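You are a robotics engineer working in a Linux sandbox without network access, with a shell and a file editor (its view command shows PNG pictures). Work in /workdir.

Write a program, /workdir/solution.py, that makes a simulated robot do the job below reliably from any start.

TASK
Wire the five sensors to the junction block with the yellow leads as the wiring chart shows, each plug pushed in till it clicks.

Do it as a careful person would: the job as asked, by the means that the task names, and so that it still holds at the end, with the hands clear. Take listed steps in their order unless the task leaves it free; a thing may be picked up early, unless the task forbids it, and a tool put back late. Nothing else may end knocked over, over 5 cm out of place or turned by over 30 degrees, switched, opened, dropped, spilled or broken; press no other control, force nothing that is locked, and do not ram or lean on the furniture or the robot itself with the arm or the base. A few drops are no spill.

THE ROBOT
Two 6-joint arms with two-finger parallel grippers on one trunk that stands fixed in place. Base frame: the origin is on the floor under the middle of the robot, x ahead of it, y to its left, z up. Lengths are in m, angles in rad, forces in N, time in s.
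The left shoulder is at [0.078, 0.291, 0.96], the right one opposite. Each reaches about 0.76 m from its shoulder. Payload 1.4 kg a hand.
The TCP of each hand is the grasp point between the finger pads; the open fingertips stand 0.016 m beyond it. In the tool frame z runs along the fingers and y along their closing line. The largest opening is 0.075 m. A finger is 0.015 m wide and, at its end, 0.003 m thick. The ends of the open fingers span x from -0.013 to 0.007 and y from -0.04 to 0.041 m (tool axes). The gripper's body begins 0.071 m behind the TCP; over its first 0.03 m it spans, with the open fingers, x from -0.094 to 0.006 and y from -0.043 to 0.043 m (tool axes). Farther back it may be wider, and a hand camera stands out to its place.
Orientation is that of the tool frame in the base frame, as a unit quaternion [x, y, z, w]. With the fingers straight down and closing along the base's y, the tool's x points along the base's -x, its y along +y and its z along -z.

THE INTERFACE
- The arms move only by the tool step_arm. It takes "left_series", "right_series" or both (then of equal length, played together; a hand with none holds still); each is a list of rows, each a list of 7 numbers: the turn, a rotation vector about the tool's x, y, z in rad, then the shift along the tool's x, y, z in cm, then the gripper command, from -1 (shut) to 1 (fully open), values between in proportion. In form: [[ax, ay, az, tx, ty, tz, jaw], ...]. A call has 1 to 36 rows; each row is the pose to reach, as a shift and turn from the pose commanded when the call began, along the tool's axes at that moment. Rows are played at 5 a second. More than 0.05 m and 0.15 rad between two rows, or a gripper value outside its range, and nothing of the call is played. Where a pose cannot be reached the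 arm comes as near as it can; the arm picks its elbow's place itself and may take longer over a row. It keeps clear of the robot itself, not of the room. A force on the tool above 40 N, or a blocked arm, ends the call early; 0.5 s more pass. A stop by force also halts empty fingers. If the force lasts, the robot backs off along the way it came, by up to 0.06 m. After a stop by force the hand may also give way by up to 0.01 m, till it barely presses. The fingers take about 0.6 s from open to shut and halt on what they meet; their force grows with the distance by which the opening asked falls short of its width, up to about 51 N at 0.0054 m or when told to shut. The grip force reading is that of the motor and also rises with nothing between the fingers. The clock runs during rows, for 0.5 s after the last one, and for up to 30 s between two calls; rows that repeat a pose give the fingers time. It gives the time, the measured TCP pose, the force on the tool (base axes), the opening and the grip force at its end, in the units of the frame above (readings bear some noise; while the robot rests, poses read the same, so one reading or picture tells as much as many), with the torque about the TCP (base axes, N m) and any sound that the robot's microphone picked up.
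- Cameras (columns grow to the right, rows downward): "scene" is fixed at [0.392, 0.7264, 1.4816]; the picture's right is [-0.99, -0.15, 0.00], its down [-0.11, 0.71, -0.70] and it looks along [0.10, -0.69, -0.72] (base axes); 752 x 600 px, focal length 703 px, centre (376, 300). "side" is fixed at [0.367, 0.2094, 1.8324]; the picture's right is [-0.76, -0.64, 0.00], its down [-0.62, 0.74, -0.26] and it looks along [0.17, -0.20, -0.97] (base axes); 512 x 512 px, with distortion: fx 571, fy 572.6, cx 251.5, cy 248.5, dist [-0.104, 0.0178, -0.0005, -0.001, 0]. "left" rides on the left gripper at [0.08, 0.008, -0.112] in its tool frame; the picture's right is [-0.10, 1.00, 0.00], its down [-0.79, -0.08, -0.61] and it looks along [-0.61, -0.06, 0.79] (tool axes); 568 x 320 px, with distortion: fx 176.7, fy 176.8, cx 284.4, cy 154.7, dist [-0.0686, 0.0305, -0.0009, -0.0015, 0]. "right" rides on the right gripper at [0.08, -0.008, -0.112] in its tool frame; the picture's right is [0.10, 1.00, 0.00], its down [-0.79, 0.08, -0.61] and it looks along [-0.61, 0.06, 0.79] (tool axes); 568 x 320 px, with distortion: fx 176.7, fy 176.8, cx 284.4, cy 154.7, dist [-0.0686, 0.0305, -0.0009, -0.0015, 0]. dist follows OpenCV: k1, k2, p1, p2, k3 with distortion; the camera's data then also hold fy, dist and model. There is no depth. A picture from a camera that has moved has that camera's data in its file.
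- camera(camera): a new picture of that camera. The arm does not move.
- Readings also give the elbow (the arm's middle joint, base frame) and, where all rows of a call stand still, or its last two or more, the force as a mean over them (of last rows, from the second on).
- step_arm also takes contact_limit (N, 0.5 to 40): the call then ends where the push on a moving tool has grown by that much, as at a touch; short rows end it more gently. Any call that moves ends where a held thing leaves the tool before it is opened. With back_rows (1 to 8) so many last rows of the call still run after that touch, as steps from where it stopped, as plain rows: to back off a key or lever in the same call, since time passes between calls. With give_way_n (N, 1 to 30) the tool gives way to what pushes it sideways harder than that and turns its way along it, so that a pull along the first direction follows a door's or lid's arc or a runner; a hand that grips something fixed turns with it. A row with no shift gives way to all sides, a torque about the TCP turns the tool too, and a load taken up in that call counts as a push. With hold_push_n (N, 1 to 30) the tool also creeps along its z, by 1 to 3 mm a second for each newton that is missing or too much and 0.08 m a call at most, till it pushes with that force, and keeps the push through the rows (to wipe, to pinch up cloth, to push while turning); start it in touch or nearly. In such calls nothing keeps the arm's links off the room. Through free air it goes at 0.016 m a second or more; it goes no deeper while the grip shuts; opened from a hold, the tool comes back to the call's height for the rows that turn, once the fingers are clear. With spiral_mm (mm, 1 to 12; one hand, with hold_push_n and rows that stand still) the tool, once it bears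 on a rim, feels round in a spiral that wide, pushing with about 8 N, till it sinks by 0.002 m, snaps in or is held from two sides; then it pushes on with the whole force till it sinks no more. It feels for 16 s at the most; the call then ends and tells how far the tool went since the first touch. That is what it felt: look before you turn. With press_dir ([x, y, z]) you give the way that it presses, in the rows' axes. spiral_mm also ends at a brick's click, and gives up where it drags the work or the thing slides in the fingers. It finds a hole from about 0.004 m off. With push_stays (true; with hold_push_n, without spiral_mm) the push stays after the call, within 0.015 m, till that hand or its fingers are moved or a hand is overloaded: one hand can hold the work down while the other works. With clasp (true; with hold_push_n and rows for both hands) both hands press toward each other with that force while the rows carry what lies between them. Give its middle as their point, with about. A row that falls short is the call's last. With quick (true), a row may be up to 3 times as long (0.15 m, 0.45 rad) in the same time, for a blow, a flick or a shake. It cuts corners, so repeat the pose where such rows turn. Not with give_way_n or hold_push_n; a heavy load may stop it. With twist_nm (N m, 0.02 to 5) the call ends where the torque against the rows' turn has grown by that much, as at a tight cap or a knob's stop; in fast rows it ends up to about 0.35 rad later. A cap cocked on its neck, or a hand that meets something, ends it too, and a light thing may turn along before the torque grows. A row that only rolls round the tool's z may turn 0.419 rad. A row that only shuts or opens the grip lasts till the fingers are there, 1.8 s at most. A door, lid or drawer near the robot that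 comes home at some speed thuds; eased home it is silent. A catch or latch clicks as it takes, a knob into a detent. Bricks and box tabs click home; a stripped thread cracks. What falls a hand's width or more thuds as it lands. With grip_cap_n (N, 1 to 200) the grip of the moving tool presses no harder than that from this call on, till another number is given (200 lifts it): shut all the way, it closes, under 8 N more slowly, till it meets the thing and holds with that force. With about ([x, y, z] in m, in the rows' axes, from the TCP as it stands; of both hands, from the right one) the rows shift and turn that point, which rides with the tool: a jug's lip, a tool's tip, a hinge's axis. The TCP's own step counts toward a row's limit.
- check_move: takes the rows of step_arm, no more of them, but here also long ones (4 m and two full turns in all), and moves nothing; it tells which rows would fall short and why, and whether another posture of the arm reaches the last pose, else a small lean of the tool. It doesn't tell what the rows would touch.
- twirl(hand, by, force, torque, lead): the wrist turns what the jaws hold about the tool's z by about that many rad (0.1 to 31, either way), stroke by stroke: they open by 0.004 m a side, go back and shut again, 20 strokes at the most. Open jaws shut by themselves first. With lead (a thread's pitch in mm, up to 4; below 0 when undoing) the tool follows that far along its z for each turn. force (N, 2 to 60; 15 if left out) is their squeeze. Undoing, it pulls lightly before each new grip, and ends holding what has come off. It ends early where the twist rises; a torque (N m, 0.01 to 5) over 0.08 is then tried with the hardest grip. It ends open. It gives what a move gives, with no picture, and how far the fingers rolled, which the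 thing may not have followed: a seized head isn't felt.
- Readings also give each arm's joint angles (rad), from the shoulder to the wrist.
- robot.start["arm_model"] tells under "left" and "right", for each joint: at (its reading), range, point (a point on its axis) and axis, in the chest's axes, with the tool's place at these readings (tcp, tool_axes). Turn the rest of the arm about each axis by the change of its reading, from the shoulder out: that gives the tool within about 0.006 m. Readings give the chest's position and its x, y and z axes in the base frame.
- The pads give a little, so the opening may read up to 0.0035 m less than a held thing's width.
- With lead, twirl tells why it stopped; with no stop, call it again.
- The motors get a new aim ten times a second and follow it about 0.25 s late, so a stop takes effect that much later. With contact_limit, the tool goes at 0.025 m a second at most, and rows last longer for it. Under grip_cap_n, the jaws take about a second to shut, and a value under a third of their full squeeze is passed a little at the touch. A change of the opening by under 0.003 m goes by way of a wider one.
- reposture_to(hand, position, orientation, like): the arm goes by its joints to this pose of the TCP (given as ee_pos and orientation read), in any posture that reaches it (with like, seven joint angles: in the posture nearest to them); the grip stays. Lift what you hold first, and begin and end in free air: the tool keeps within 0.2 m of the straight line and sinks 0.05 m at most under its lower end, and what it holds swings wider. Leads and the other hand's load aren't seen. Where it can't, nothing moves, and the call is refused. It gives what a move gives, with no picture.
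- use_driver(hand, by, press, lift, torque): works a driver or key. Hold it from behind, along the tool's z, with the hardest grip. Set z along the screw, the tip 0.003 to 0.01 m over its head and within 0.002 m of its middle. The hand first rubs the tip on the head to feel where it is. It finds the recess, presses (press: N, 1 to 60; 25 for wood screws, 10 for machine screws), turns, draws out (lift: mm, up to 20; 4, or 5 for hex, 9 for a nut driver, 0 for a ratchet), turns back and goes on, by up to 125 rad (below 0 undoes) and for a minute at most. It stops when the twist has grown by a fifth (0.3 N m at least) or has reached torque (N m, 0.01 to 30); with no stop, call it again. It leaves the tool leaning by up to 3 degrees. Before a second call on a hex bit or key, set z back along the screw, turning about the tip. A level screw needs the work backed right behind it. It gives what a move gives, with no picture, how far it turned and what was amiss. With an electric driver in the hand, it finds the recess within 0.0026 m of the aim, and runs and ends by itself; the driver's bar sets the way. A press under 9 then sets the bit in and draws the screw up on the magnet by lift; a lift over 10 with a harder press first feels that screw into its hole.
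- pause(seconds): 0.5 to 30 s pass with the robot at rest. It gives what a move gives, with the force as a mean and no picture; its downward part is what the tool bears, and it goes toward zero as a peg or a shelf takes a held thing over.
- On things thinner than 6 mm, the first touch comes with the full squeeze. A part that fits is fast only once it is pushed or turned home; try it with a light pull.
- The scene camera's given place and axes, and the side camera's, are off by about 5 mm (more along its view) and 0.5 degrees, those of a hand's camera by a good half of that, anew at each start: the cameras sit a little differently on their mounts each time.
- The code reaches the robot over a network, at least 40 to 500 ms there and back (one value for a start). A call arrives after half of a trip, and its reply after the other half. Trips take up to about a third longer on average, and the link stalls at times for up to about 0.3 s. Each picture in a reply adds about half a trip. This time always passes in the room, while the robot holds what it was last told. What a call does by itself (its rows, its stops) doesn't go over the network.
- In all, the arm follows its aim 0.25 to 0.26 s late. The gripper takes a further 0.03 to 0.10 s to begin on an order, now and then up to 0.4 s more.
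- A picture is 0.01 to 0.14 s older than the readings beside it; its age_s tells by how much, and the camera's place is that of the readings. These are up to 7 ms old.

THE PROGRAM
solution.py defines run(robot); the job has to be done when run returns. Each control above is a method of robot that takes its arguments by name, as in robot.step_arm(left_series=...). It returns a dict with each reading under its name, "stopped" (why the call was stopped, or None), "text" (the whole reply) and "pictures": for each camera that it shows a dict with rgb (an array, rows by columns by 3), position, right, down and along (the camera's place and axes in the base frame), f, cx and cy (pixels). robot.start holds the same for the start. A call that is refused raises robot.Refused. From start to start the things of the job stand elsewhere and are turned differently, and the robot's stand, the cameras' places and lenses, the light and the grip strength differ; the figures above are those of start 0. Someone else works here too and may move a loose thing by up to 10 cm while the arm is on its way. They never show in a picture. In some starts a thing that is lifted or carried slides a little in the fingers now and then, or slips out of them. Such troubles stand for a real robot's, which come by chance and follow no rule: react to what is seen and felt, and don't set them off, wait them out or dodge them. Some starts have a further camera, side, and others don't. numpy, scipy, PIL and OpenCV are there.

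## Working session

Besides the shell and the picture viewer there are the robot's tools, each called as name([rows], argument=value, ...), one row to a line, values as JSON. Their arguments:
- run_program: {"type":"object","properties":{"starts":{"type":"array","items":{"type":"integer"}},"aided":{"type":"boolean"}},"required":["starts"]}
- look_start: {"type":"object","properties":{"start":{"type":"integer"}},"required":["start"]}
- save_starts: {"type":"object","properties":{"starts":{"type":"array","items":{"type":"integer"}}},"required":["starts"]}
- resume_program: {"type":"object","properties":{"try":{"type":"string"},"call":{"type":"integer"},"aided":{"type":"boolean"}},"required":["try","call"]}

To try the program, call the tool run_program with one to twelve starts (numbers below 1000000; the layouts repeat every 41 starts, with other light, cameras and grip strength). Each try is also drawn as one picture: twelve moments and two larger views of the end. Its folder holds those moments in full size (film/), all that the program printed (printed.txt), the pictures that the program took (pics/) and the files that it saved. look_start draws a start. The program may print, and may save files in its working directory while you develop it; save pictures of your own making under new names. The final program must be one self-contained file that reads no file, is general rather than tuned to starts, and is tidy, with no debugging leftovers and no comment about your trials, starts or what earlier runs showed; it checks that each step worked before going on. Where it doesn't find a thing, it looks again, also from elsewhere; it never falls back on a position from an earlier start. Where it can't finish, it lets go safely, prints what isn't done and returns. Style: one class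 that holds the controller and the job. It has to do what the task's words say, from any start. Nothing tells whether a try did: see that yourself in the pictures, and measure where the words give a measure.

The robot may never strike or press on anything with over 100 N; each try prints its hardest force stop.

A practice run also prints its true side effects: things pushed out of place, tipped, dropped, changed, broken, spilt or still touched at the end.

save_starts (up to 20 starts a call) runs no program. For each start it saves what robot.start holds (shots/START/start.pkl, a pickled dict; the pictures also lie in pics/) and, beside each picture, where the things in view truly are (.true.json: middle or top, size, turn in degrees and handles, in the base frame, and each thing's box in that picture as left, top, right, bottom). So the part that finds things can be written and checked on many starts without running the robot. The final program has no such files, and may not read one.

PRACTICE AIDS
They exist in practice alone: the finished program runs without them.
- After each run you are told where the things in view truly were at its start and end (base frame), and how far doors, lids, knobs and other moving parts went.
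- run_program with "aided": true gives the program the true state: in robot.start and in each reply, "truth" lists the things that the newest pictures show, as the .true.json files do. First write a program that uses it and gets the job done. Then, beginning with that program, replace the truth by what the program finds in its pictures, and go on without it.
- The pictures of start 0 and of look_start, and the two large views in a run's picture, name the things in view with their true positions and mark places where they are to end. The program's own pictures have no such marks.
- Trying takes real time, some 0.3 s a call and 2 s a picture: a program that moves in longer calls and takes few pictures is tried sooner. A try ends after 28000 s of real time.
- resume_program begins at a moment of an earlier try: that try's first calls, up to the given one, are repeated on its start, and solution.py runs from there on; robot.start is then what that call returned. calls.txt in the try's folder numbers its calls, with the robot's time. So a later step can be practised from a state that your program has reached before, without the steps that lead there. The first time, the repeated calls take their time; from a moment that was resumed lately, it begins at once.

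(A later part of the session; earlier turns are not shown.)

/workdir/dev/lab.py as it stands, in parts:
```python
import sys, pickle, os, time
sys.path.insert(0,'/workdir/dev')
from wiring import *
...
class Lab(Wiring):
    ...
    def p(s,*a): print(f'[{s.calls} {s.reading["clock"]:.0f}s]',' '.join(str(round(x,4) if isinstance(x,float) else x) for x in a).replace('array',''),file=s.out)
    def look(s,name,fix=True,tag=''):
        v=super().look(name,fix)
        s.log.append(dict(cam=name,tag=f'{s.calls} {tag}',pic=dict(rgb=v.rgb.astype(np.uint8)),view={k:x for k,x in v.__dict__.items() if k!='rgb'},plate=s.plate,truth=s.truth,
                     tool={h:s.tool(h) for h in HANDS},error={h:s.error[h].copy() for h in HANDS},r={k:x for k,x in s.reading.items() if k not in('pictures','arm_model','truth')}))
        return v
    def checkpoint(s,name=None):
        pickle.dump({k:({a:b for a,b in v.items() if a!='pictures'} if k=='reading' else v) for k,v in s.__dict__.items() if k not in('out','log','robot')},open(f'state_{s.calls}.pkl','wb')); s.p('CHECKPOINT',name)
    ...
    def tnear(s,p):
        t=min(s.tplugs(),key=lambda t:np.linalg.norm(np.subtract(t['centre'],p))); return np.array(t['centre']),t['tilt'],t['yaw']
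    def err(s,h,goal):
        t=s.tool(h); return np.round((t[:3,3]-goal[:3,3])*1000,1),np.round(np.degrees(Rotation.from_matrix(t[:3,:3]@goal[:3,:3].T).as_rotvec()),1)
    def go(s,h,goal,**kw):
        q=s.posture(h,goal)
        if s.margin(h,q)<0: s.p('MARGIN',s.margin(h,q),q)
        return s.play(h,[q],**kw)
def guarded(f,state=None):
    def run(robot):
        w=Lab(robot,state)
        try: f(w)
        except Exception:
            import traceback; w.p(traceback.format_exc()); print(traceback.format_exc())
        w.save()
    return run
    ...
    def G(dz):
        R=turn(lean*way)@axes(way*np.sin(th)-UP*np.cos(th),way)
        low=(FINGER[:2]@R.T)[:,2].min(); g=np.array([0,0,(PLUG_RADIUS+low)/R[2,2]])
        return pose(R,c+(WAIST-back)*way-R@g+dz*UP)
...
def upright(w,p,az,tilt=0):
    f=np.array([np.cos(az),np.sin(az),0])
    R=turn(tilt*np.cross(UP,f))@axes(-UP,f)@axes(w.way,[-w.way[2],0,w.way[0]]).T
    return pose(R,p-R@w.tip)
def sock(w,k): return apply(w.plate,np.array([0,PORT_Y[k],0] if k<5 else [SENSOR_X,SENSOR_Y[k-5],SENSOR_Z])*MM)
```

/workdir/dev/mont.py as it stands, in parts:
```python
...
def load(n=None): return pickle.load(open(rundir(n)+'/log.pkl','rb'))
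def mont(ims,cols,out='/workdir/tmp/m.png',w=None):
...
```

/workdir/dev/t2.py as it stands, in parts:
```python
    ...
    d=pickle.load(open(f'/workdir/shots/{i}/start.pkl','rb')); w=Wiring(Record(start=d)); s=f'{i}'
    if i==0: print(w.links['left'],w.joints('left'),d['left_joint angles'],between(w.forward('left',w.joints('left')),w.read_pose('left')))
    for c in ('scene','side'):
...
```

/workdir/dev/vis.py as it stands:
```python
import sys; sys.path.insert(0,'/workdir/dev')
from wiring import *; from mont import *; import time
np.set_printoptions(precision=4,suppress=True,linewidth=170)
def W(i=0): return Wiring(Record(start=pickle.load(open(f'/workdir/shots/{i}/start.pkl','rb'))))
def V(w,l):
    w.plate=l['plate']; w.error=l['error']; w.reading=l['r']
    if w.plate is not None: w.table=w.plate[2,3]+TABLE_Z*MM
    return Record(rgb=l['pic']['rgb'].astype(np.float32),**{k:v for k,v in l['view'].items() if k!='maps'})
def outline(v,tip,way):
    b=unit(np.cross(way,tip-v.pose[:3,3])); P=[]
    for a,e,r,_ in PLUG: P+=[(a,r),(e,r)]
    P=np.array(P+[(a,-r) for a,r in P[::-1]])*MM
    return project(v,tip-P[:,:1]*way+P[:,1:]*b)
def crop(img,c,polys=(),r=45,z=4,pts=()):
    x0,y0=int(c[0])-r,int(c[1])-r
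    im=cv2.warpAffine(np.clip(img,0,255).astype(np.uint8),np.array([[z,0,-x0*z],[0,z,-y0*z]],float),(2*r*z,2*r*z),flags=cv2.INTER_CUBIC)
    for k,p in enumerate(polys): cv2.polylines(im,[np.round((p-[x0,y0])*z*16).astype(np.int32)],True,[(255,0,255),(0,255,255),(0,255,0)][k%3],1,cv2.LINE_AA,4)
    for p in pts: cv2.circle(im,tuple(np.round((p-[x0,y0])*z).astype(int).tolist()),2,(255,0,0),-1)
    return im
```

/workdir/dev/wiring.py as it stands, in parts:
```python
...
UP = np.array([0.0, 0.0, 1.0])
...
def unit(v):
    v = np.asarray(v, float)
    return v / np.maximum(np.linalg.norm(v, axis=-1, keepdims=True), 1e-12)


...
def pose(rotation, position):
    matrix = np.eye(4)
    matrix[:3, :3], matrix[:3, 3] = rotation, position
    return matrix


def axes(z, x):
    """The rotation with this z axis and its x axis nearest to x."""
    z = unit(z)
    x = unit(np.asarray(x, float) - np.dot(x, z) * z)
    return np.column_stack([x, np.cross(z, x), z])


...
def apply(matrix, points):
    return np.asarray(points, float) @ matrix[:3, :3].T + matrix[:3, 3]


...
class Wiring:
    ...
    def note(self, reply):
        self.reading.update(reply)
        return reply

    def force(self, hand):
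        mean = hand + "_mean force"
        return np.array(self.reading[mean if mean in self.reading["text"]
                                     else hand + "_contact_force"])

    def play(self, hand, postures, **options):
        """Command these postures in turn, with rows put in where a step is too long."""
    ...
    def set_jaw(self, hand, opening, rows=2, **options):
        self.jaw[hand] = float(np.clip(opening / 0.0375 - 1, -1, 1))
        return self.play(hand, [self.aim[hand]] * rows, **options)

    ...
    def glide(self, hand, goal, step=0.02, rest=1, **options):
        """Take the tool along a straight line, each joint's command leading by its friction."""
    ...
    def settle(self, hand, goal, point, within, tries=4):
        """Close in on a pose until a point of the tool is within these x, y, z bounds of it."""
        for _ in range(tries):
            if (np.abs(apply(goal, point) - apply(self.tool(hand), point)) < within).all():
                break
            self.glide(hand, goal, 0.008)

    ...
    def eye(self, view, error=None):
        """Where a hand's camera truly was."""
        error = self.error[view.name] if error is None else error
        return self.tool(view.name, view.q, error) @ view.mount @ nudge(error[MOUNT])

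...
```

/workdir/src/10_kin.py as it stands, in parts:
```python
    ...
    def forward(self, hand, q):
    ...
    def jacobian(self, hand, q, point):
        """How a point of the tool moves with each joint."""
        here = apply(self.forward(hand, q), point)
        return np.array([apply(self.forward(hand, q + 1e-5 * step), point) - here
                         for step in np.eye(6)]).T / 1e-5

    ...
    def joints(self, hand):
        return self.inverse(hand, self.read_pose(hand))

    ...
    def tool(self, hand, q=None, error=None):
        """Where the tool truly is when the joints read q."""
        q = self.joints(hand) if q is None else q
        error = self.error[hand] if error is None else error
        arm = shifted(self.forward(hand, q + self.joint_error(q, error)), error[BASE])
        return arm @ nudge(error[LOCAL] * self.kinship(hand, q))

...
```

```bash
cd /workdir; cat runs/013*/out.txt | cut -c1-200
```

```text
[23 40s] [0, 0, 5] [ 1.31 -0.67  3.09] [ 0.  3.  5. -9. -2. -1.] [-0. 13.  6. 27.  5.  0.]
[24 42s] [0, 0, 10] [ 0.26 -0.32  7.27] [ -2.  11.  10. -28.   0.  -2.] [ 2. 21. 11. 64.  5.  2.]
[25 42s]    >> step_arm left hand out of reach, approached as far as the arm can: row 1 (row 1: the arm would meet the robot's body; short by 0.012 m and 0.035 rad)
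[25 43s] [0, 0, 20] [-0.3 -1.1 12.2] [  4.  30.  20. -66.  -6.  -2.] [0. 0. 0. 0. 0. 0.]
[26 43s]    >> step_arm left hand out of reach, approached as far as the arm can: row 1 (row 1: the arm would meet the robot's body; short by 0.037 m and 0.122 rad)
[26 44s] [4, 0, 20] [ 0.  -0.7 10.9] [  4.  29.  20. -66.  -7.  -2.] [0. 0. 0. 0. 0. 0.]
[27 44s]    >> step_arm left hand out of reach, approached as far as the arm can: row 1 (row 1: the arm would meet the robot's body; short by 0.017 m and 0.07 rad)
[27 44s] [-4, 0, 20] [-0.9 -1.  10.4] [  5.  29.  21. -67.  -7.  -2.] [0. 0. 0. 0. 0. 0.]
[28 44s]    >> step_arm left hand out of reach, approached as far as the arm can: row 1 (row 1: the arm would meet the robot's body; short by 0.027 m and 0.105 rad)
[28 45s] [0, 4, 20] [-0.5 -1.4 11.1] [  5.  29.  21. -67.  -7.  -2.] [0. 0. 0. 0. 0. 0.]
[29 45s]    >> step_arm left hand out of reach, approached as far as the arm can: row 1 (row 1: the arm would meet the robot's body; short by 0.027 m and 0.105 rad)
[29 46s] [0, -4, 20] [-0.4 -0.8 10.4] [  5.  32.  22. -72.  -7.  -2.] [0. 0. 0. 0. 0. 0.]
[30 46s]    >> step_arm left hand out of reach, approached as far as the arm can: row 1 (row 1: the arm would meet the robot's body; short by 0.027 m and 0.105 rad)
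[30 47s] [0, 0, 10] [-0.1 -1.1 10.3] [  5.  32.  22. -72.  -7.  -2.] [0. 0. 0. 0. 0. 0.]
[31 47s]    >> step_arm left hand out of reach, approached as far as the arm can: row 1 (row 1: the arm would meet the robot's body; short by 0.012 m and 0.07 rad)
[31 48s] [0, 0, 5] [-0.2 -1.7 11.5] [  5.  32.  22. -72.  -7.  -2.] [0. 0. 0. 0. 0. 0.]
[32 48s]    >> step_arm left hand out of reach, approached as far as the arm can: row 1 (row 1: the arm would meet the robot's body; short by 0.02 m and 0.017 rad)
[33 48s]    >> step_arm left hand out of reach, approached as far as the arm can: row 1 (row 1: the arm would meet the robot's body; short by 0.008 m and 0.105 rad)
[34 49s]    >> step_arm left hand out of reach, approached as far as the arm can: row 1 (row 1: the arm would meet the robot's body; short by 0.008 m and 0.087 rad)
[35 50s]    >> step_arm left hand out of reach, approached as far as the arm can: row 1 (row 1: the arm would meet the robot's body; short by 0.007 m and 0.087 rad)
[36 51s]    >> step_arm left hand out of reach, approached as far as the arm can: row 1 (row 1: the arm would meet the robot's body; short by 0.015 m and 0.052 rad)
[36 52s] [0, 0, 5] [-5.7 -0.4 12.4] [0. 0. 0. 0. 0. 0.] [0. 0. 0. 0. 0. 0.]
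[37 52s]    >> step_arm left hand out of reach, approached as far as the arm can: row 1 (row 1: the arm would meet the robot's body; short by 0.029 m and 0.087 rad)
[37 52s] [0, 0, 10] [-4.7  0.5 11. ] [0. 0. 0. 0. 0. 0.] [0. 0. 0. 0. 0. 0.]
[38 52s]    >> step_arm left hand out of reach, approached as far as the arm can: row 1 (row 1: the arm would meet the robot's body; short by 0.028 m and 0.087 rad)
[38 53s] [0, 0, 20] [-6.5  0.9 12.8] [0. 0. 0. 0. 0. 0.] [0. 0. 0. 0. 0. 0.]
[39 53s]    >> step_arm left hand out of reach, approached as far as the arm can: row 1 (row 1: the arm would meet the robot's body; short by 0.037 m and 0.122 rad)
[39 54s] [4, 0, 20] [-5.8  0.3 11.2] [0. 0. 0. 0. 0. 0.] [0. 0. 0. 0. 0. 0.]
[40 54s]    >> step_arm left hand out of reach, approached as far as the arm can: row 1 (row 1: the arm would meet the robot's body; short by 0.037 m and 0.122 rad)
[40 55s] [-4, 0, 20] [-4.7  0.4 12. ] [0. 0. 0. 0. 0. 0.] [0. 0. 0. 0. 0. 0.]
[41 55s]    >> step_arm left hand out of reach, approached as far as the arm can: row 1 (row 1: the arm would meet the robot's body; short by 0.03 m and 0.105 rad)
[41 56s] [0, 4, 20] [-5.   0.6 12.5] [0. 0. 0. 0. 0. 0.] [0. 0. 0. 0. 0. 0.]
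[42 56s]    >> step_arm left hand out of reach, approached as far as the arm can: row 1 (row 1: the arm would meet the robot's body; short by 0.028 m and 0.087 rad)
[42 56s] [0, -4, 20] [-5.3  0.7 12.3] [0. 0. 0. 0. 0. 0.] [0. 0. 0. 0. 0. 0.]
[43 56s]    >> step_arm left hand out of reach, approached as far as the arm can: row 1 (row 1: the arm would meet the robot's body; short by 0.028 m and 0.087 rad)
[43 57s] [0, 0, 10] [-5.   0.3 11.8] [0. 0. 0. 0. 0. 0.] [0. 0. 0. 0. 0. 0.]
[44 57s]    >> step_arm left hand out of reach, approached as far as the arm can: row 1 (row 1: the arm would meet the robot's body; short by 0.014 m and 0.052 rad)
[44 58s] [0, 0, 5] [-4.8  0.5 12. ] [0. 0. 0. 0. 0. 0.] [0. 0. 0. 0. 0. 0.]
[45 58s]    >> step_arm left hand out of reach, approached as far as the arm can: row 1 (row 1: the arm would meet the robot's body; short by 0.018 m and 0.087 rad)
[46 59s]    >> step_arm left hand out of reach, approached as far as the arm can: row 1 (row 1: the arm would meet the robot's body; short by 0.009 m and 0.105 rad)
[47 60s]    >> step_arm left hand out of reach, approached as far as the arm can: row 1 (row 1: the arm would meet the robot's body; short by 0.007 m and 0.087 rad)
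[48 60s]    >> step_arm left hand out of reach, approached as far as the arm can: row 1 (row 1: the arm would meet the robot's body; short by 0.006 m and 0.087 rad)
[49 61s]    >> step_arm left hand out of reach, approached as far as the arm can: row 1 (row 1: the arm would meet the robot's body; short by 0.013 m and 0.052 rad)
[49 62s] [0, 0, 5] [-7.6 -0.8 14.4] [0. 0. 0. 0. 0. 0.] [0. 0. 0. 0. 0. 0.]
[50 62s]    >> step_arm left hand out of reach, approached as far as the arm can: row 1 (row 1: the arm would meet the robot's body; short by 0.029 m and 0.087 rad)
[50 63s] [0, 0, 10] [-7.  -0.6 14.9] [0. 0. 0. 0. 0. 0.] [0. 0. 0. 0. 0. 0.]
[51 63s]    >> step_arm left hand out of reach, approached as far as the arm can: row 1 (row 1: the arm would meet the robot's body; short by 0.03 m and 0.087 rad)
[51 64s] [0, 0, 20] [-7.4 -0.7 14.8] [0. 0. 0. 0. 0. 0.] [0. 0. 0. 0. 0. 0.]
[52 64s]    >> step_arm left hand out of reach, approached as far as the arm can: row 1 (row 1: the arm would meet the robot's body; short by 0.037 m and 0.122 rad)
[52 64s] [4, 0, 20] [-7.2 -1.1 15. ] [0. 0. 0. 0. 0. 0.] [0. 0. 0. 0. 0. 0.]
[53 64s]    >> step_arm left hand out of reach, approached as far as the arm can: row 1 (row 1: the arm would meet the robot's body; short by 0.038 m and 0.122 rad)
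[53 65s] [-4, 0, 20] [-7.5 -0.9 16.6] [0. 0. 0. 0. 0. 0.] [0. 0. 0. 0. 0. 0.]
[54 65s]    >> step_arm left hand out of reach, approached as far as the arm can: row 1 (row 1: the arm would meet the robot's body; short by 0.03 m and 0.105 rad)
[54 66s] [0, 4, 20] [-8.4 -0.8 15.3] [0. 0. 0. 0. 0. 0.] [0. 0. 0. 0. 0. 0.]
[55 66s]    >> step_arm left hand out of reach, approached as far as the arm can: row 1 (row 1: the arm would meet the robot's body; short by 0.025 m and 0.087 rad)
[55 67s] [0, -4, 20] [-7.8 -0.8 14.9] [0. 0. 0. 0. 0. 0.] [0. 0. 0. 0. 0. 0.]
[56 67s]    >> step_arm left hand out of reach, approached as far as the arm can: row 1 (row 1: the arm would meet the robot's body; short by 0.027 m and 0.087 rad)
[56 68s] [0, 0, 10] [-8.1 -0.6 15.5] [0. 0. 0. 0. 0. 0.] [0. 0. 0. 0. 0. 0.]
[57 68s]    >> step_arm left hand out of reach, approached as far as the arm can: row 1 (row 1: the arm would meet the robot's body; short by 0.015 m and 0.035 rad)
[57 68s] [0, 0, 5] [-6.2  0.  15.9] [ 2. -1. -1.  5. -3.  1.] [0. 0. 0. 0. 0. 0.]
[58 68s]    >> step_arm left hand out of reach, approached as far as the arm can: row 1 (row 1: the arm would meet the robot's body; short by 0.018 m and 0.087 rad)
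[58 69s] 0 [51.9362 -0.0494] 0.2569 0.0022
[58 69s] 1 [-38.1163   2.2977] 0.3827 0.0213
[58 69s] 2 [146.6826  -0.105 ] 1.0601 0.0107
[58 69s] 3 [1.8731 0.8794] 0.3838 0.0642
[58 69s] 4 [12.5956  0.1013] 0.1584 0.0052
[58 69s] 5 [2.939  0.0059] 0.0318 0.0016
```

```bash
cd /workdir; cat > solution.py <<'EOF'
import sys; sys.path.insert(0,'/workdir/dev')
from lab import *
def job(w):
    h='left'; w.set_jaw(h,0); tip=np.array([0.002,0,0.016]); D=[]; rng=np.random.default_rng(0)
    K=np.array([80,80,80,12,12,12.])
    def rec(t): D.append((t,w.aim[h],w.joints(h),w.force(h),w.reading[h+'_ft_torque']))
    def bias(t):
        q0=w.aim[h]; E=[]
        for k in range(3):
            d=rng.choice([-1,1],6)*0.04
            for s in (1,-1): w.play(h,[q0+s*d]*2+[q0+s*d*.5]+[q0]*3); E.append(q0-w.joints(h)); rec(t)
        w.p(t,np.round(np.mean(E,0)*1000,1),np.round(np.std(E,0)*1000,1))
    g=pose(axes([0.4,0,-1],[-1,0,0]),[0.4,0.3,0.88]); w.go(h,g); bias('before')
    T=w.forward(h,w.aim[h])
    w.note(w.robot.reposture_to(hand=h,position=T[:3,3].tolist(),orientation=Rotation.from_matrix(T[:3,:3]).as_quat().tolist(),like=w.reading[h+'_joint angles'])); w.p((w.aim[h]-w.joints(h))*1000); bias('after')
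    w.p(w.robot.check_move(left_series=[[0,0,0,10,0,0,0],[0,0,0,20,0,5,0],[0,0,0,25,0,8,0]]))
    w.p(w.robot.check_move(left_series=[[0,0,0,1,0,0,0]]))
    for z,x in (([0.5,0,-0.8],[-1,0,0]),([0.3,0.4,-0.8],[-1,0,0])):
        R=axes(z,x); p=apply(w.plate,[-0.075,0.2,-0.03]); G=lambda dz: pose(R,p+dz*UP-R@tip)
        w.go(h,G(0.1)); w.glide(h,G(0.01)); w.glide(h,G(-0.003),0.004); q0=w.joints(h); J=w.jacobian(h,q0,tip)
        for F in ([0,0,5],[0,0,10],[0,0,15],[3,0,15],[-3,0,15],[0,3,15],[0,-3,15],[0,0,10],[0,0,5]):
            w.play(h,[q0-J.T@F/K]*5); q=w.joints(h); rec('press')
            w.p(F,w.force(h),w.reading[h+'_ft_torque'],np.round((q-q0)*1000),np.round((w.aim[h]-q)*1000))
        w.glide(h,G(0.1))
    pickle.dump(D,open('D.pkl','wb'))
run=guarded(job,'/workdir/runs/010_start5/state_18.pkl')
EOF
```

```text
(no output)
```

resume_program(try="010_start5", call=18, aided=true)

```text
start 5: the program ran to its end; ended at 90 s after 43 calls; force stops 0; side effects: none; picture: runs/014_start5/film.png
truly, at the start (base frame, m): sensor lead middle [0.48, 0.232, 0.743]; sensor plug middle [0.495, 0.509, 0.747], turned -2.0 degrees; sensor plug middle [0.465, -0.045, 0.747], turned -3.0 degrees; sensor lead middle [0.515, 0.144, 0.743]; sensor plug middle [0.527, 0.421, 0.747], turned -2.0 degrees; sensor plug middle [0.503, -0.133, 0.747], turned -2.0 degrees; sensor lead middle [0.585, 0.218, 0.743]; sensor plug middle [0.612, 0.494, 0.747], turned -3.0 degrees; sensor plug middle [0.558, -0.058, 0.747], turned -2.0 degrees; sensor lead middle [0.622, 0.093, 0.743]; sensor plug middle [0.623, 0.37, 0.747], turned 1.0 degrees; sensor plug middle [0.62, -0.185, 0.747], turned 0.0 degrees; sensor lead middle [0.55, 0.078, 0.743];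 sensor plug middle [0.557, 0.355, 0.747], turned -1.0 degrees; sensor plug middle [0.544, -0.199, 0.747], turned -1.0 degrees; foot bush middle [0.397, -0.408, 0.755], turned 180.0 degrees
truly, at the end (base frame, m): sensor lead middle [0.48, 0.232, 0.743]; sensor plug middle [0.495, 0.509, 0.747], turned -2.0 degrees; sensor plug middle [0.465, -0.045, 0.747], turned -3.0 degrees; sensor lead middle [0.515, 0.144, 0.743]; sensor plug middle [0.527, 0.421, 0.747], turned -2.0 degrees; sensor plug middle [0.503, -0.133, 0.747], turned -2.0 degrees; sensor lead middle [0.585, 0.218, 0.743]; sensor plug middle [0.612, 0.494, 0.747], turned -3.0 degrees; sensor plug middle [0.558, -0.058, 0.747], turned -2.0 degrees; sensor lead middle [0.622, 0.093, 0.743]; sensor plug middle [0.623, 0.37, 0.747], turned 1.0 degrees; sensor plug middle [0.62, -0.185, 0.747], turned 0.0 degrees; sensor lead middle [0.55, 0.078, 0.743]; sensor plug middle [0.557, 0.355, 0.747], turned -1.0 degrees; sensor plug middle [0.544, -0.199, 0.747], turned -1.0 degrees; guide bush middle [0.397, -0.498, 0.753], turned 180.0 degrees
```

```bash
cd /workdir; cat runs/014*/out.txt | cut -c1-600; python3 - <<'EOF'
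import sys; sys.path.insert(0,'/workdir/dev')
from vis import *
w=W(5); h='left'; D=pickle.load(open('/workdir/runs/014_start5/D.pkl','rb')); X=[]
for t,a,q,F,M in D:
    if t=='before': continue
    T=w.forward(h,q)
    J=np.array([np.r_[(w.forward(h,q+1e-5*e)-T)[:3,3],Rotation.from_matrix(w.forward(h,q+1e-5*e)[:3,:3]@T[:3,:3].T).as_rotvec()]/1e-5 for e in np.eye(6)])
    X.append((a-q,-J[:,:3]@F,-J[:,3:]@M))
X=np.array(X)
for j in range(6):
    A=np.c_[X[:,1,j],X[:,2,j],np.ones(len(X))]; c=np.linalg.lstsq(A,X[:,0,j],rcond=None)[0]; print(j,1/c[:2],c[2],np.std(A@c-X[:,0,j]),np.std(X[:,0,j]))
EOF
```

```text
[26 47s] before [-1.2 -0.6 -5.2  0.4  0.6 -0.6] [ 5.3 17.4  8.7  9.5  6.9  6.8]
[27 47s] [ 2.2925 10.6558  3.7798  7.7846  8.8836  5.571 ]
[33 58s] after [-0.4 -1.1 -1.7 -2.   0.3 -1.1] [ 5.3 14.5 10.1  7.9 10.2  5.6]
[34 58s]    >> check_move left hand would fall short: row 2, 3 (row 2: the arm would meet the robot's body; short by 0.051 m and 0.0 rad; no clear posture reaches the last pose from here)
[34 58s] {'stopped': None, 'text': "left hand would fall short: row 2, 3 (row 2: the arm would meet the robot's body; short by 0.051 m and 0.0 rad; no clear posture reaches the last pose from here)", 'left hand would fall short': "row 2, 3 (row 2: the arm would meet the robot's body; short by 0.051 m and 0.0 rad; no clear posture reaches the last pose from here)", 'truth': [{'name': 'sensor lead', 'centre': [0.48, 0.232, 0.743], 'corners': [[0.467, -0.019, 0.747], [0.493, 0.482, 0.747], [0.493, 0.482, 0.747], [0.467, -0.019, 0.747]], 'top_z': 0.747}, {'name': 'sensor plug', 'centre': [0.495, 0
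[35 58s]    >> check_move every row is in reach
[35 58s] {'stopped': None, 'text': 'every row is in reach', 'every row is in reach': '', 'truth': [{'name': 'sensor lead', 'centre': [0.48, 0.232, 0.743], 'corners': [[0.467, -0.019, 0.747], [0.493, 0.482, 0.747], [0.493, 0.482, 0.747], [0.467, -0.019, 0.747]], 'top_z': 0.747}, {'name': 'sensor plug', 'centre': [0.495, 0.509, 0.747], 'size': [0.013, 0.013, 0.045], 'yaw': -2.0, 'tilt': 90, 'foot_top_z': [0.74, 0.753]}, {'name': 'sensor plug', 'centre': [0.465, -0.045, 0.747], 'size': [0.013, 0.013, 0.045], 'yaw': -3.0, 'tilt': 90, 'foot_top_z': [0.74, 0.753]}, {'name': 'sensor lead', 'centre': 
[39 64s] [0, 0, 5] [-0.37  0.4   8.37] [-0.02, 0.08, -0.02] [-1. -3.  2.  0. -2.  0.] [ 1. 19. 10. 39.  4. -1.]
[40 64s]    >> step_arm left hand out of reach, approached as far as the arm can: row 1 (row 1: the arm would meet the robot's body; short by 0.019 m and 0.07 rad)
[40 65s] [0, 0, 10] [-0.4 -0.5  8.1] [-0.04, -0.01, -0.03] [-4. -3.  2.  1.  1.  1.] [0. 0. 0. 0. 0. 0.]
[41 65s]    >> step_arm left hand out of reach, approached as far as the arm can: row 1 (row 1: the arm would meet the robot's body; short by 0.03 m and 0.105 rad)
[41 66s] [0, 0, 15] [-0.6  1.2  7. ] [-0.04, 0.01, -0.01] [-4. -3.  2.  1.  1.  1.] [0. 0. 0. 0. 0. 0.]
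[42 66s]    >> step_arm left hand out of reach, approached as far as the arm can: row 1 (row 1: the arm would meet the robot's body; short by 0.028 m and 0.105 rad)
[42 67s] [3, 0, 15] [-1.5  0.8  6.6] [-0.05, -0.01, -0.02] [-4. -3.  2.  1.  1.  1.] [0. 0. 0. 0. 0. 0.]
[43 67s]    >> step_arm left hand out of reach, approached as far as the arm can: row 1 (row 1: the arm would meet the robot's body; short by 0.034 m and 0.122 rad)
[43 68s] [-3, 0, 15] [-1.6  1.2  6. ] [-0.04, 0.0, -0.04] [-4. -4.  2.  1.  1.  1.] [0. 0. 0. 0. 0. 0.]
[44 68s]    >> step_arm left hand out of reach, approached as far as the arm can: row 1 (row 1: the arm would meet the robot's body; short by 0.032 m and 0.105 rad)
[44 68s] [0, 3, 15] [0.6 1.3 6.3] [-0.04, 0.01, -0.03] [-4. -4.  2.  1.  1.  1.] [0. 0. 0. 0. 0. 0.]
[45 68s]    >> step_arm left hand out of reach, approached as far as the arm can: row 1 (row 1: the arm would meet the robot's body; short by 0.03 m and 0.105 rad)
[45 69s] [0, -3, 15] [0.3 1.2 5.2] [-0.05, 0.01, 0.0] [-4. -4.  2.  1.  1.  1.] [0. 0. 0. 0. 0. 0.]
[46 69s]    >> step_arm left hand out of reach, approached as far as the arm can: row 1 (row 1: the arm would meet the robot's body; short by 0.04 m and 0.14 rad)
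[46 70s] [0, 0, 10] [0.8 0.6 6.1] [0.01, 0.01, 0.01] [-4. -4.  2.  1.  1.  1.] [0. 0. 0. 0. 0. 0.]
[47 70s]    >> step_arm left hand out of reach, approached as far as the arm can: row 1 (row 1: the arm would meet the robot's body; short by 0.02 m and 0.07 rad)
[47 71s] [0, 0, 5] [1.7 0.8 6. ] [-0.04, 0.0, -0.01] [-4. -4.  2.  1.  1.  1.] [0. 0. 0. 0. 0. 0.]
[52 80s] [0, 0, 5] [ 0.18  0.16 10.79] [-0.04, -0.04, -0.02] [-8. -1.  1.  6. -3. -8.] [  8.  15.   7.  -8. -34.  -2.]
[53 81s] [0, 0, 10] [ 0.68 -0.14 14.69] [0.0, 0.0, 0.01] [-6. -1.  2.  4. -6. -6.] [  6.  29.  13.  -8. -67. -12.]
[54 83s] [0, 0, 15] [ 0.95 -0.39 19.82] [0.05, 0.03, -0.04] [-9.  3.  2.  1. -1. -8.] [   9.   40.   20.   -8. -108.  -19.]
[55 83s]    >> step_arm left hand out of reach, approached as far as the arm can: row 1 (row 1: the arm would meet the robot's body; short by 0.023 m and 0.087 rad)
[55 84s] [3, 0, 15] [ 1.   0.6 20.4] [-0.01, 0.0, 0.01] [-9.  3.  2.  1. -1. -8.] [0. 0. 0. 0. 0. 0.]
[56 85s] [-3, 0, 15] [-1.09 -0.67 30.23] [0.08, 0.04, 0.03] [-8. 10.  6. -6. -6. -7.] [   7.   25.   -1.  -60. -100.  -19.]
[57 85s]    >> step_arm left hand out of reach, approached as far as the arm can: row 1 (row 1: the arm would meet the robot's body; short by 0.019 m and 0.07 rad)
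[57 86s] [0, 3, 15] [-2.1 -0.8 29.9] [0.13, -0.04, 0.03] [-8. 11.  5. -5. -6. -8.] [0. 0. 0. 0. 0. 0.]
[58 86s]    >> step_arm left hand out of reach, approached as far as the arm can: row 1 (row 1: the arm would meet the robot's body; short by 0.023 m and 0.087 rad)
[58 87s] [0, -3, 15] [-1.1 -0.7 29.4] [0.12, -0.02, -0.01] [-9. 11.  5. -6. -6. -8.] [0. 0. 0. 0. 0. 0.]
[59 87s]    >> step_arm left hand out of reach, approached as far as the arm can: row 1 (row 1: the arm would meet the robot's body; short by 0.014 m and 0.07 rad)
[59 88s] [0, 0, 10] [-1.9 -0.5 31.5] [0.08, -0.03, 0.0] [ -9.  14.   5.  -4.  -6. -10.] [0. 0. 0. 0. 0. 0.]
[60 88s]    >> step_arm left hand out of reach, approached as far as the arm can: row 1 (row 1: the arm would meet the robot's body; short by 0.005 m and 0.035 rad)
[60 88s] [0, 0, 5] [-1.4 -0.5 30.3] [0.11, 0.02, 0.03] [ -9.  14.   5.  -4.  -6. -10.] [0. 0. 0. 0. 0. 0.]
0 [100.9686  42.2668] 0.0015942450356418697 0.0035339253843486374 0.0038802449537764724
1 [774.0899  -9.5171] 0.0011056646043517192 0.012366929814088835 0.013397289154036464
2 [602.6437 -10.1616] -0.0012835234175922895 0.00594106167866408 0.007317582790676009
3 [112.4736  12.4485] -0.0031486142699603896 0.01449719489654756 0.01514442113310587
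4 [51.7852 -8.5928] 0.000766409747874871 0.028878564802344 0.03169210400098084
5 [199.6599   7.4821] -0.001421717112710777 0.005390521544664719 0.006299929007422871
```

```bash
cd /workdir; cat > solution.py <<'EOF'
import sys; sys.path.insert(0,'/workdir/dev')
from lab import *
def job(w):
    h='left'; w.tip=w.tip+0.004*np.array([-w.way[2],0,w.way[0]]); S=sock(w,6); az=0; off=np.array([0.417,0.375,0.78])-S
    def st(t,fix=True):
        v=w.look(h,fix,tag=t); c,tilt,yaw=w.tnear(w.tool(h)[:3,3]); T=w.tool(h)
        w.p(t,v.fixed,c,tilt,'in tool',np.round(1000*apply(np.linalg.inv(T),c-off),1),'tooltilt',round(np.degrees(np.arcsin(T[0,2])),1),w.force(h),w.reading[h+'_opening'],w.reading[h+'_gripper_force'])
    g=w.tip-0.028*w.way; w.p('g',g); phi=np.radians(25); R=axes([np.sin(phi),0,-np.cos(phi)],[-1,0,0]); b0=np.arcsin(w.way[0])-phi
    P=S+[0.016+0.0022,0,-0.006]
    G=lambda b,d=(0,0,0): pose(R,P+d+0.028*np.array([np.sin(b),0,np.cos(b)])-R@g)
    w.go(h,G(b0,[0.005,0,0.05])); st('a')
    w.glide(h,G(b0,[0.006,0,0.015])); st('b')
    w.glide(h,G(b0,[0.004,0,0.0]),0.005); st('c')
    w.play(h,[w.aim[h]]*3,grip_cap_n=3); st('soft')
    for b in (b0,0.66*b0,0.33*b0,0,0,0):
        w.glide(h,G(b),0.003); st(f'b{np.degrees(b):.0f}'); w.p(*w.err(h,G(b)))
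    w.play(h,[w.aim[h]]*3,grip_cap_n=200); st('hard')
    w.tip=apply(np.linalg.inv(w.tool(h)),P)*[1,0,1]; w.way=unit(w.tip-g); w.tip=g+0.028*w.way; w.p(w.tip,w.way)
    w.glide(h,G(0,[0.004,0,0.015]),0.005); st('up')
    w.glide(h,upright(w,S+0.008*UP,0)); st('over'); w.checkpoint()
    for tilt in (0,10,-10,20):
        tl=np.radians(tilt)
        w.glide(h,upright(w,S+0.008*UP,0,tl)); w.settle(h,upright(w,S+0.003*UP,0,tl),w.tip,[0.0015,0.0015,0.002]); st(f'above{tilt}'); w.p(*w.err(h,upright(w,S,0,tl)))
        w.play(h,[w.aim[h]]*5,hold_push_n=15,spiral_mm=4,press_dir=(w.tool(h)[:3,:3].T@-UP).tolist()); st('spiral')
        q=w.joints(h); J=w.jacobian(h,q,w.tip)
        for F in (5,10,15,20):
            r=w.play(h,[q+J.T@[0,0,F]/np.array([80,80,80,12,12,12.])]*3); w.p('pull',F,w.force(h))
            if 'heard' in r or w.force(h)[2]>-F/3: break
        st('out')
run=guarded(job,'/workdir/runs/010_start5/state_32.pkl')
EOF
```

```text
(no output)
```

resume_program(try="010_start5", call=32, aided=true)

```text
start 5: the program ran to its end; ended at 179 s after 62 calls; force stops 1, the hardest at 40 N; side effects: sw lead5 a is still touched; picture: runs/015_start5/film.png
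truly, at the start (base frame, m): sensor lead middle [0.48, 0.232, 0.743]; sensor plug middle [0.495, 0.509, 0.747], turned -2.0 degrees; sensor plug middle [0.465, -0.045, 0.747], turned -3.0 degrees; sensor lead middle [0.515, 0.144, 0.743]; sensor plug middle [0.527, 0.421, 0.747], turned -2.0 degrees; sensor plug middle [0.503, -0.133, 0.747], turned -2.0 degrees; sensor lead middle [0.585, 0.218, 0.743]; sensor plug middle [0.612, 0.494, 0.747], turned -3.0 degrees; sensor plug middle [0.558, -0.058, 0.747], turned -2.0 degrees; sensor lead middle [0.622, 0.093, 0.743]; sensor plug middle [0.623, 0.37, 0.747], turned 1.0 degrees; sensor plug middle [0.62, -0.185, 0.747], turned 0.0 degrees; sensor lead middle [0.55, 0.078, 0.743]; sensor plug middle [0.557, 0.355, 0.747], turned -1.0 degrees; sensor plug middle [0.544, -0.199, 0.747], turned -1.0 degrees; foot bush middle [0.397, -0.408, 0.755], turned 180.0 degrees
truly, at the end (base frame, m): sensor lead middle [0.48, 0.232, 0.743]; sensor plug middle [0.495, 0.509, 0.747], turned -2.0 degrees; sensor plug middle [0.465, -0.045, 0.747], turned -3.0 degrees; sensor lead middle [0.515, 0.144, 0.743]; sensor plug middle [0.527, 0.421, 0.747], turned 0.0 degrees; sensor plug middle [0.503, -0.133, 0.747], turned -1.0 degrees; sensor lead middle [0.585, 0.218, 0.743]; sensor plug middle [0.612, 0.494, 0.747], turned -3.0 degrees; sensor plug middle [0.558, -0.057, 0.747], turned 158.0 degrees; sensor lead middle [0.622, 0.093, 0.743]; sensor plug middle [0.623, 0.37, 0.747], turned 1.0 degrees; sensor plug middle [0.62, -0.185, 0.747], turned 0.0 degrees; sensor lead middle [0.536, 0.179, 0.747]; sensor plug middle [0.421, 0.375, 0.793], turned -177.0 degrees; sensor plug middle [0.546, -0.092, 0.747], turned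 1.0 degrees; guide bush middle [0.397, -0.498, 0.753], turned 180.0 degrees
```

```bash
cd /workdir; cat runs/015*/out.txt | cut -c1-150; python3 - <<'EOF'
import sys; sys.path.insert(0,'/workdir/dev')
from vis import *
L=load('15_5')
mont([lab(crop(l['pic']['rgb'],[285,125],[],45,3),l['tag']) for l in [L[i] for i in (1,3,5,7,10,11,12,13,14,16,17,23)]],4)
EOF
```

```text
[32 50s] g [-0.0009  0.      0.0116]
[34 54s] a True [0.45  0.373 0.836] 38 in tool [ 4.3 -1.7 15.6] tooltilt 24.1 [ 4.1  2.1 -0.6] 0.0122 52.0
[36 56s] b True [0.454 0.372 0.804] 37 in tool [ 4.7 -1.5 16.2] tooltilt 25.0 [-0.1 -0.7  1.5] 0.0122 51.8
[38 57s] c True [0.452 0.373 0.789] 38 in tool [ 4.6 -1.6 15.9] tooltilt 24.8 [-0.7 -0.7  1.3] 0.0122 52.3
[40 59s] soft True [0.452 0.373 0.788] 37 in tool [ 4.2 -1.2 15.7] tooltilt 25.0 [ 1.21 -0.32  1.07] 0.013 6.6
[42 60s] b36 True [0.449 0.374 0.788] 37 in tool [ 4.5 -1.1 15.9] tooltilt 25.0 [ 3.2  0.3 -1.3] 0.013 7.2
[42 60s] [ 0.4  0.1 -2.4] [-0.1 -0.   0. ]
[44 62s] b24 True [0.448 0.374 0.795] 36 in tool [ 5.2 -1.4 16.1] tooltilt 26.0 [ 4.7  0.5 -1.8] 0.013 6.9
[44 62s] [4.9 0.4 2. ] [ 0.1 -1.  -0.1]
[46 64s] b12 True [0.443 0.374 0.799] 36 in tool [ 4.5 -1.7 15.1] tooltilt 26.5 [ 4.1  0.1 -0.6] 0.013 7.0
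[46 64s] [5.1 0.7 3. ] [ 0.3 -1.5 -0.1]
[48 66s] b0 True [0.436 0.374 0.798] 36 in tool [ 5.  -1.8 15.9] tooltilt 25.9 [ 4.2 -0.7  0.6] 0.013 7.0
[48 66s] [4.1 0.7 2.3] [ 0.3 -0.9  0. ]
[50 68s] b0 True [0.436 0.374 0.798] 36 in tool [ 5.1 -1.9 15.8] tooltilt 26.0 [ 2.4 -0.2  2.2] 0.013 7.3
[50 68s] [4.2 0.9 2.3] [-0.1 -1.   0. ]
[52 69s] b0 True [0.436 0.374 0.798] 37 in tool [ 4.9 -1.8 15.2] tooltilt 26.1 [ 1.7 -0.5  2.1] 0.013 6.7
[52 69s] [4.3 0.9 1.7] [-0.1 -1.1 -0.2]
[54 71s] hard True [0.436 0.374 0.798] 37 in tool [ 4.9 -1.8 15.3] tooltilt 25.9 [1.12 0.39 3.43] 0.0122 51.9
[54 71s] [0.0149 0.     0.0347] [ 0.5645 -0.      0.8254]
[56 73s] up True [0.429 0.372 0.807] 39 in tool [ 4.9 -1.3 14.8] tooltilt 23.9 [-0.9  0.3 -1.7] 0.0122 51.7
[58 74s] over True [0.413 0.371 0.808] 29 in tool [ 4.7 -0.7 15.4] tooltilt 33.9 [ 2.9  0.4 -0.6] 0.0122 52.3
[58 74s] CHECKPOINT None
[63 79s] above0 True [0.414 0.373 0.803] 29 in tool [ 4.8 -1.9 15.7] tooltilt 34.1 [ 0.  -0.2 -1.8] 0.0122 52.2
[63 79s] [-0.5 -0.   1.6] [-0.1  0.2 -0.2]
[64 79s]    >> step_arm the left tool went since the first touch: [0.0004, -0.0021, -0.0018]
[65 98s] spiral True [0.426 0.375 0.798] 27 in tool [ 4.7 -1.3 14.2] tooltilt 36.0 [-5.55 -1.04 10.26] 0.0122 52.4
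[66 99s] pull 5 [-10.79   0.34  15.7 ]
[67 99s] out True [0.427 0.375 0.797] 31 in tool [ 5.7 -1.  13.5] tooltilt 36.3 [-10.79   0.34  15.7 ] 0.0122 52.2
[73 107s] above10 True [0.431 0.374 0.796] 43 in tool [ 4.9 -2.3 13.7] tooltilt 26.4 [0.2 0.2 4. ] 0.0122 52.0
[73 107s] [13.1  1.  -7.3] [ 1.5 -2.  -0.2]
[74 107s]    >> step_arm the left tool went since the first touch: [0.0001, 0.0004, -0.0002]
[75 125s] spiral True [0.431 0.375 0.795] 43 in tool [ 5.6 -1.  14.2] tooltilt 26.5 [-3.3   0.39 10.23] 0.0122 52.0
[76 126s] pull 5 [-6.3   0.14 13.32]
[77 126s] out True [0.441 0.375 0.791] 64 in tool [ 5.7 -1.8  9.9] tooltilt 29.0 [-6.3   0.14 13.32] 0.0122 51.8
[83 134s] above-10 True [0.431 0.369 0.792] 63 in tool [ 4.5 -1.4  5.5] tooltilt 49.1 [ 3.2  0.9 -0.3] 0.0122 51.9
[83 134s] [ 26.5  -4.7 -16.2] [ 0.7 -4.7 -1.1]
[84 134s]    >> step_arm the left tool went since the first touch: [-0.0003, -0.0004, -0.0002]
[85 152s] spiral False [0.431 0.368 0.792] 60 in tool [ 1.3 -2.9  5.9] tooltilt 55.0 [-2.85 -1.36 10.94] 0.0125 52.0
[86 152s]    >> step_arm stopped in row 5 (left hand): the force on the tool passed its limit at 40 N (the readings are from after the stop); the comm
[86 154s] pull 5 [ 2.38 -1.45 12.7 ]
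[87 154s] out False [0.455 0.374 0.785] 55 in tool [ 4.8 -1.8  5. ] tooltilt 67.6 [ 2.38 -1.45 12.7 ] 0.0125 51.4
[90 158s] above20 True [0.419 0.375 0.814] 109 in tool [ 4.9 -1.7  4.4] tooltilt 13.8 [ 0.9  0.3 -1. ] 0.0122 52.0
[90 158s] [-0.1  1.7  2.1] [-0.4  0.6  0.3]
[91 158s]    >> step_arm the left tool went since the first touch: [0.0004, -0.0001, -0.0001]
[92 177s] spiral True [0.421 0.375 0.793] 109 in tool [ 4.7 -1.8  4.3] tooltilt 13.6 [-1.82 -0.68  9.47] 0.0122 51.9
[93 179s] pull 5 [-8.87 -3.73 19.12]
[94 179s] out True [0.421 0.375 0.793] 110 in tool [ 4.8 -1.9  4.5] tooltilt 13.3 [-8.87 -3.73 19.12] 0.0122 52.0
```

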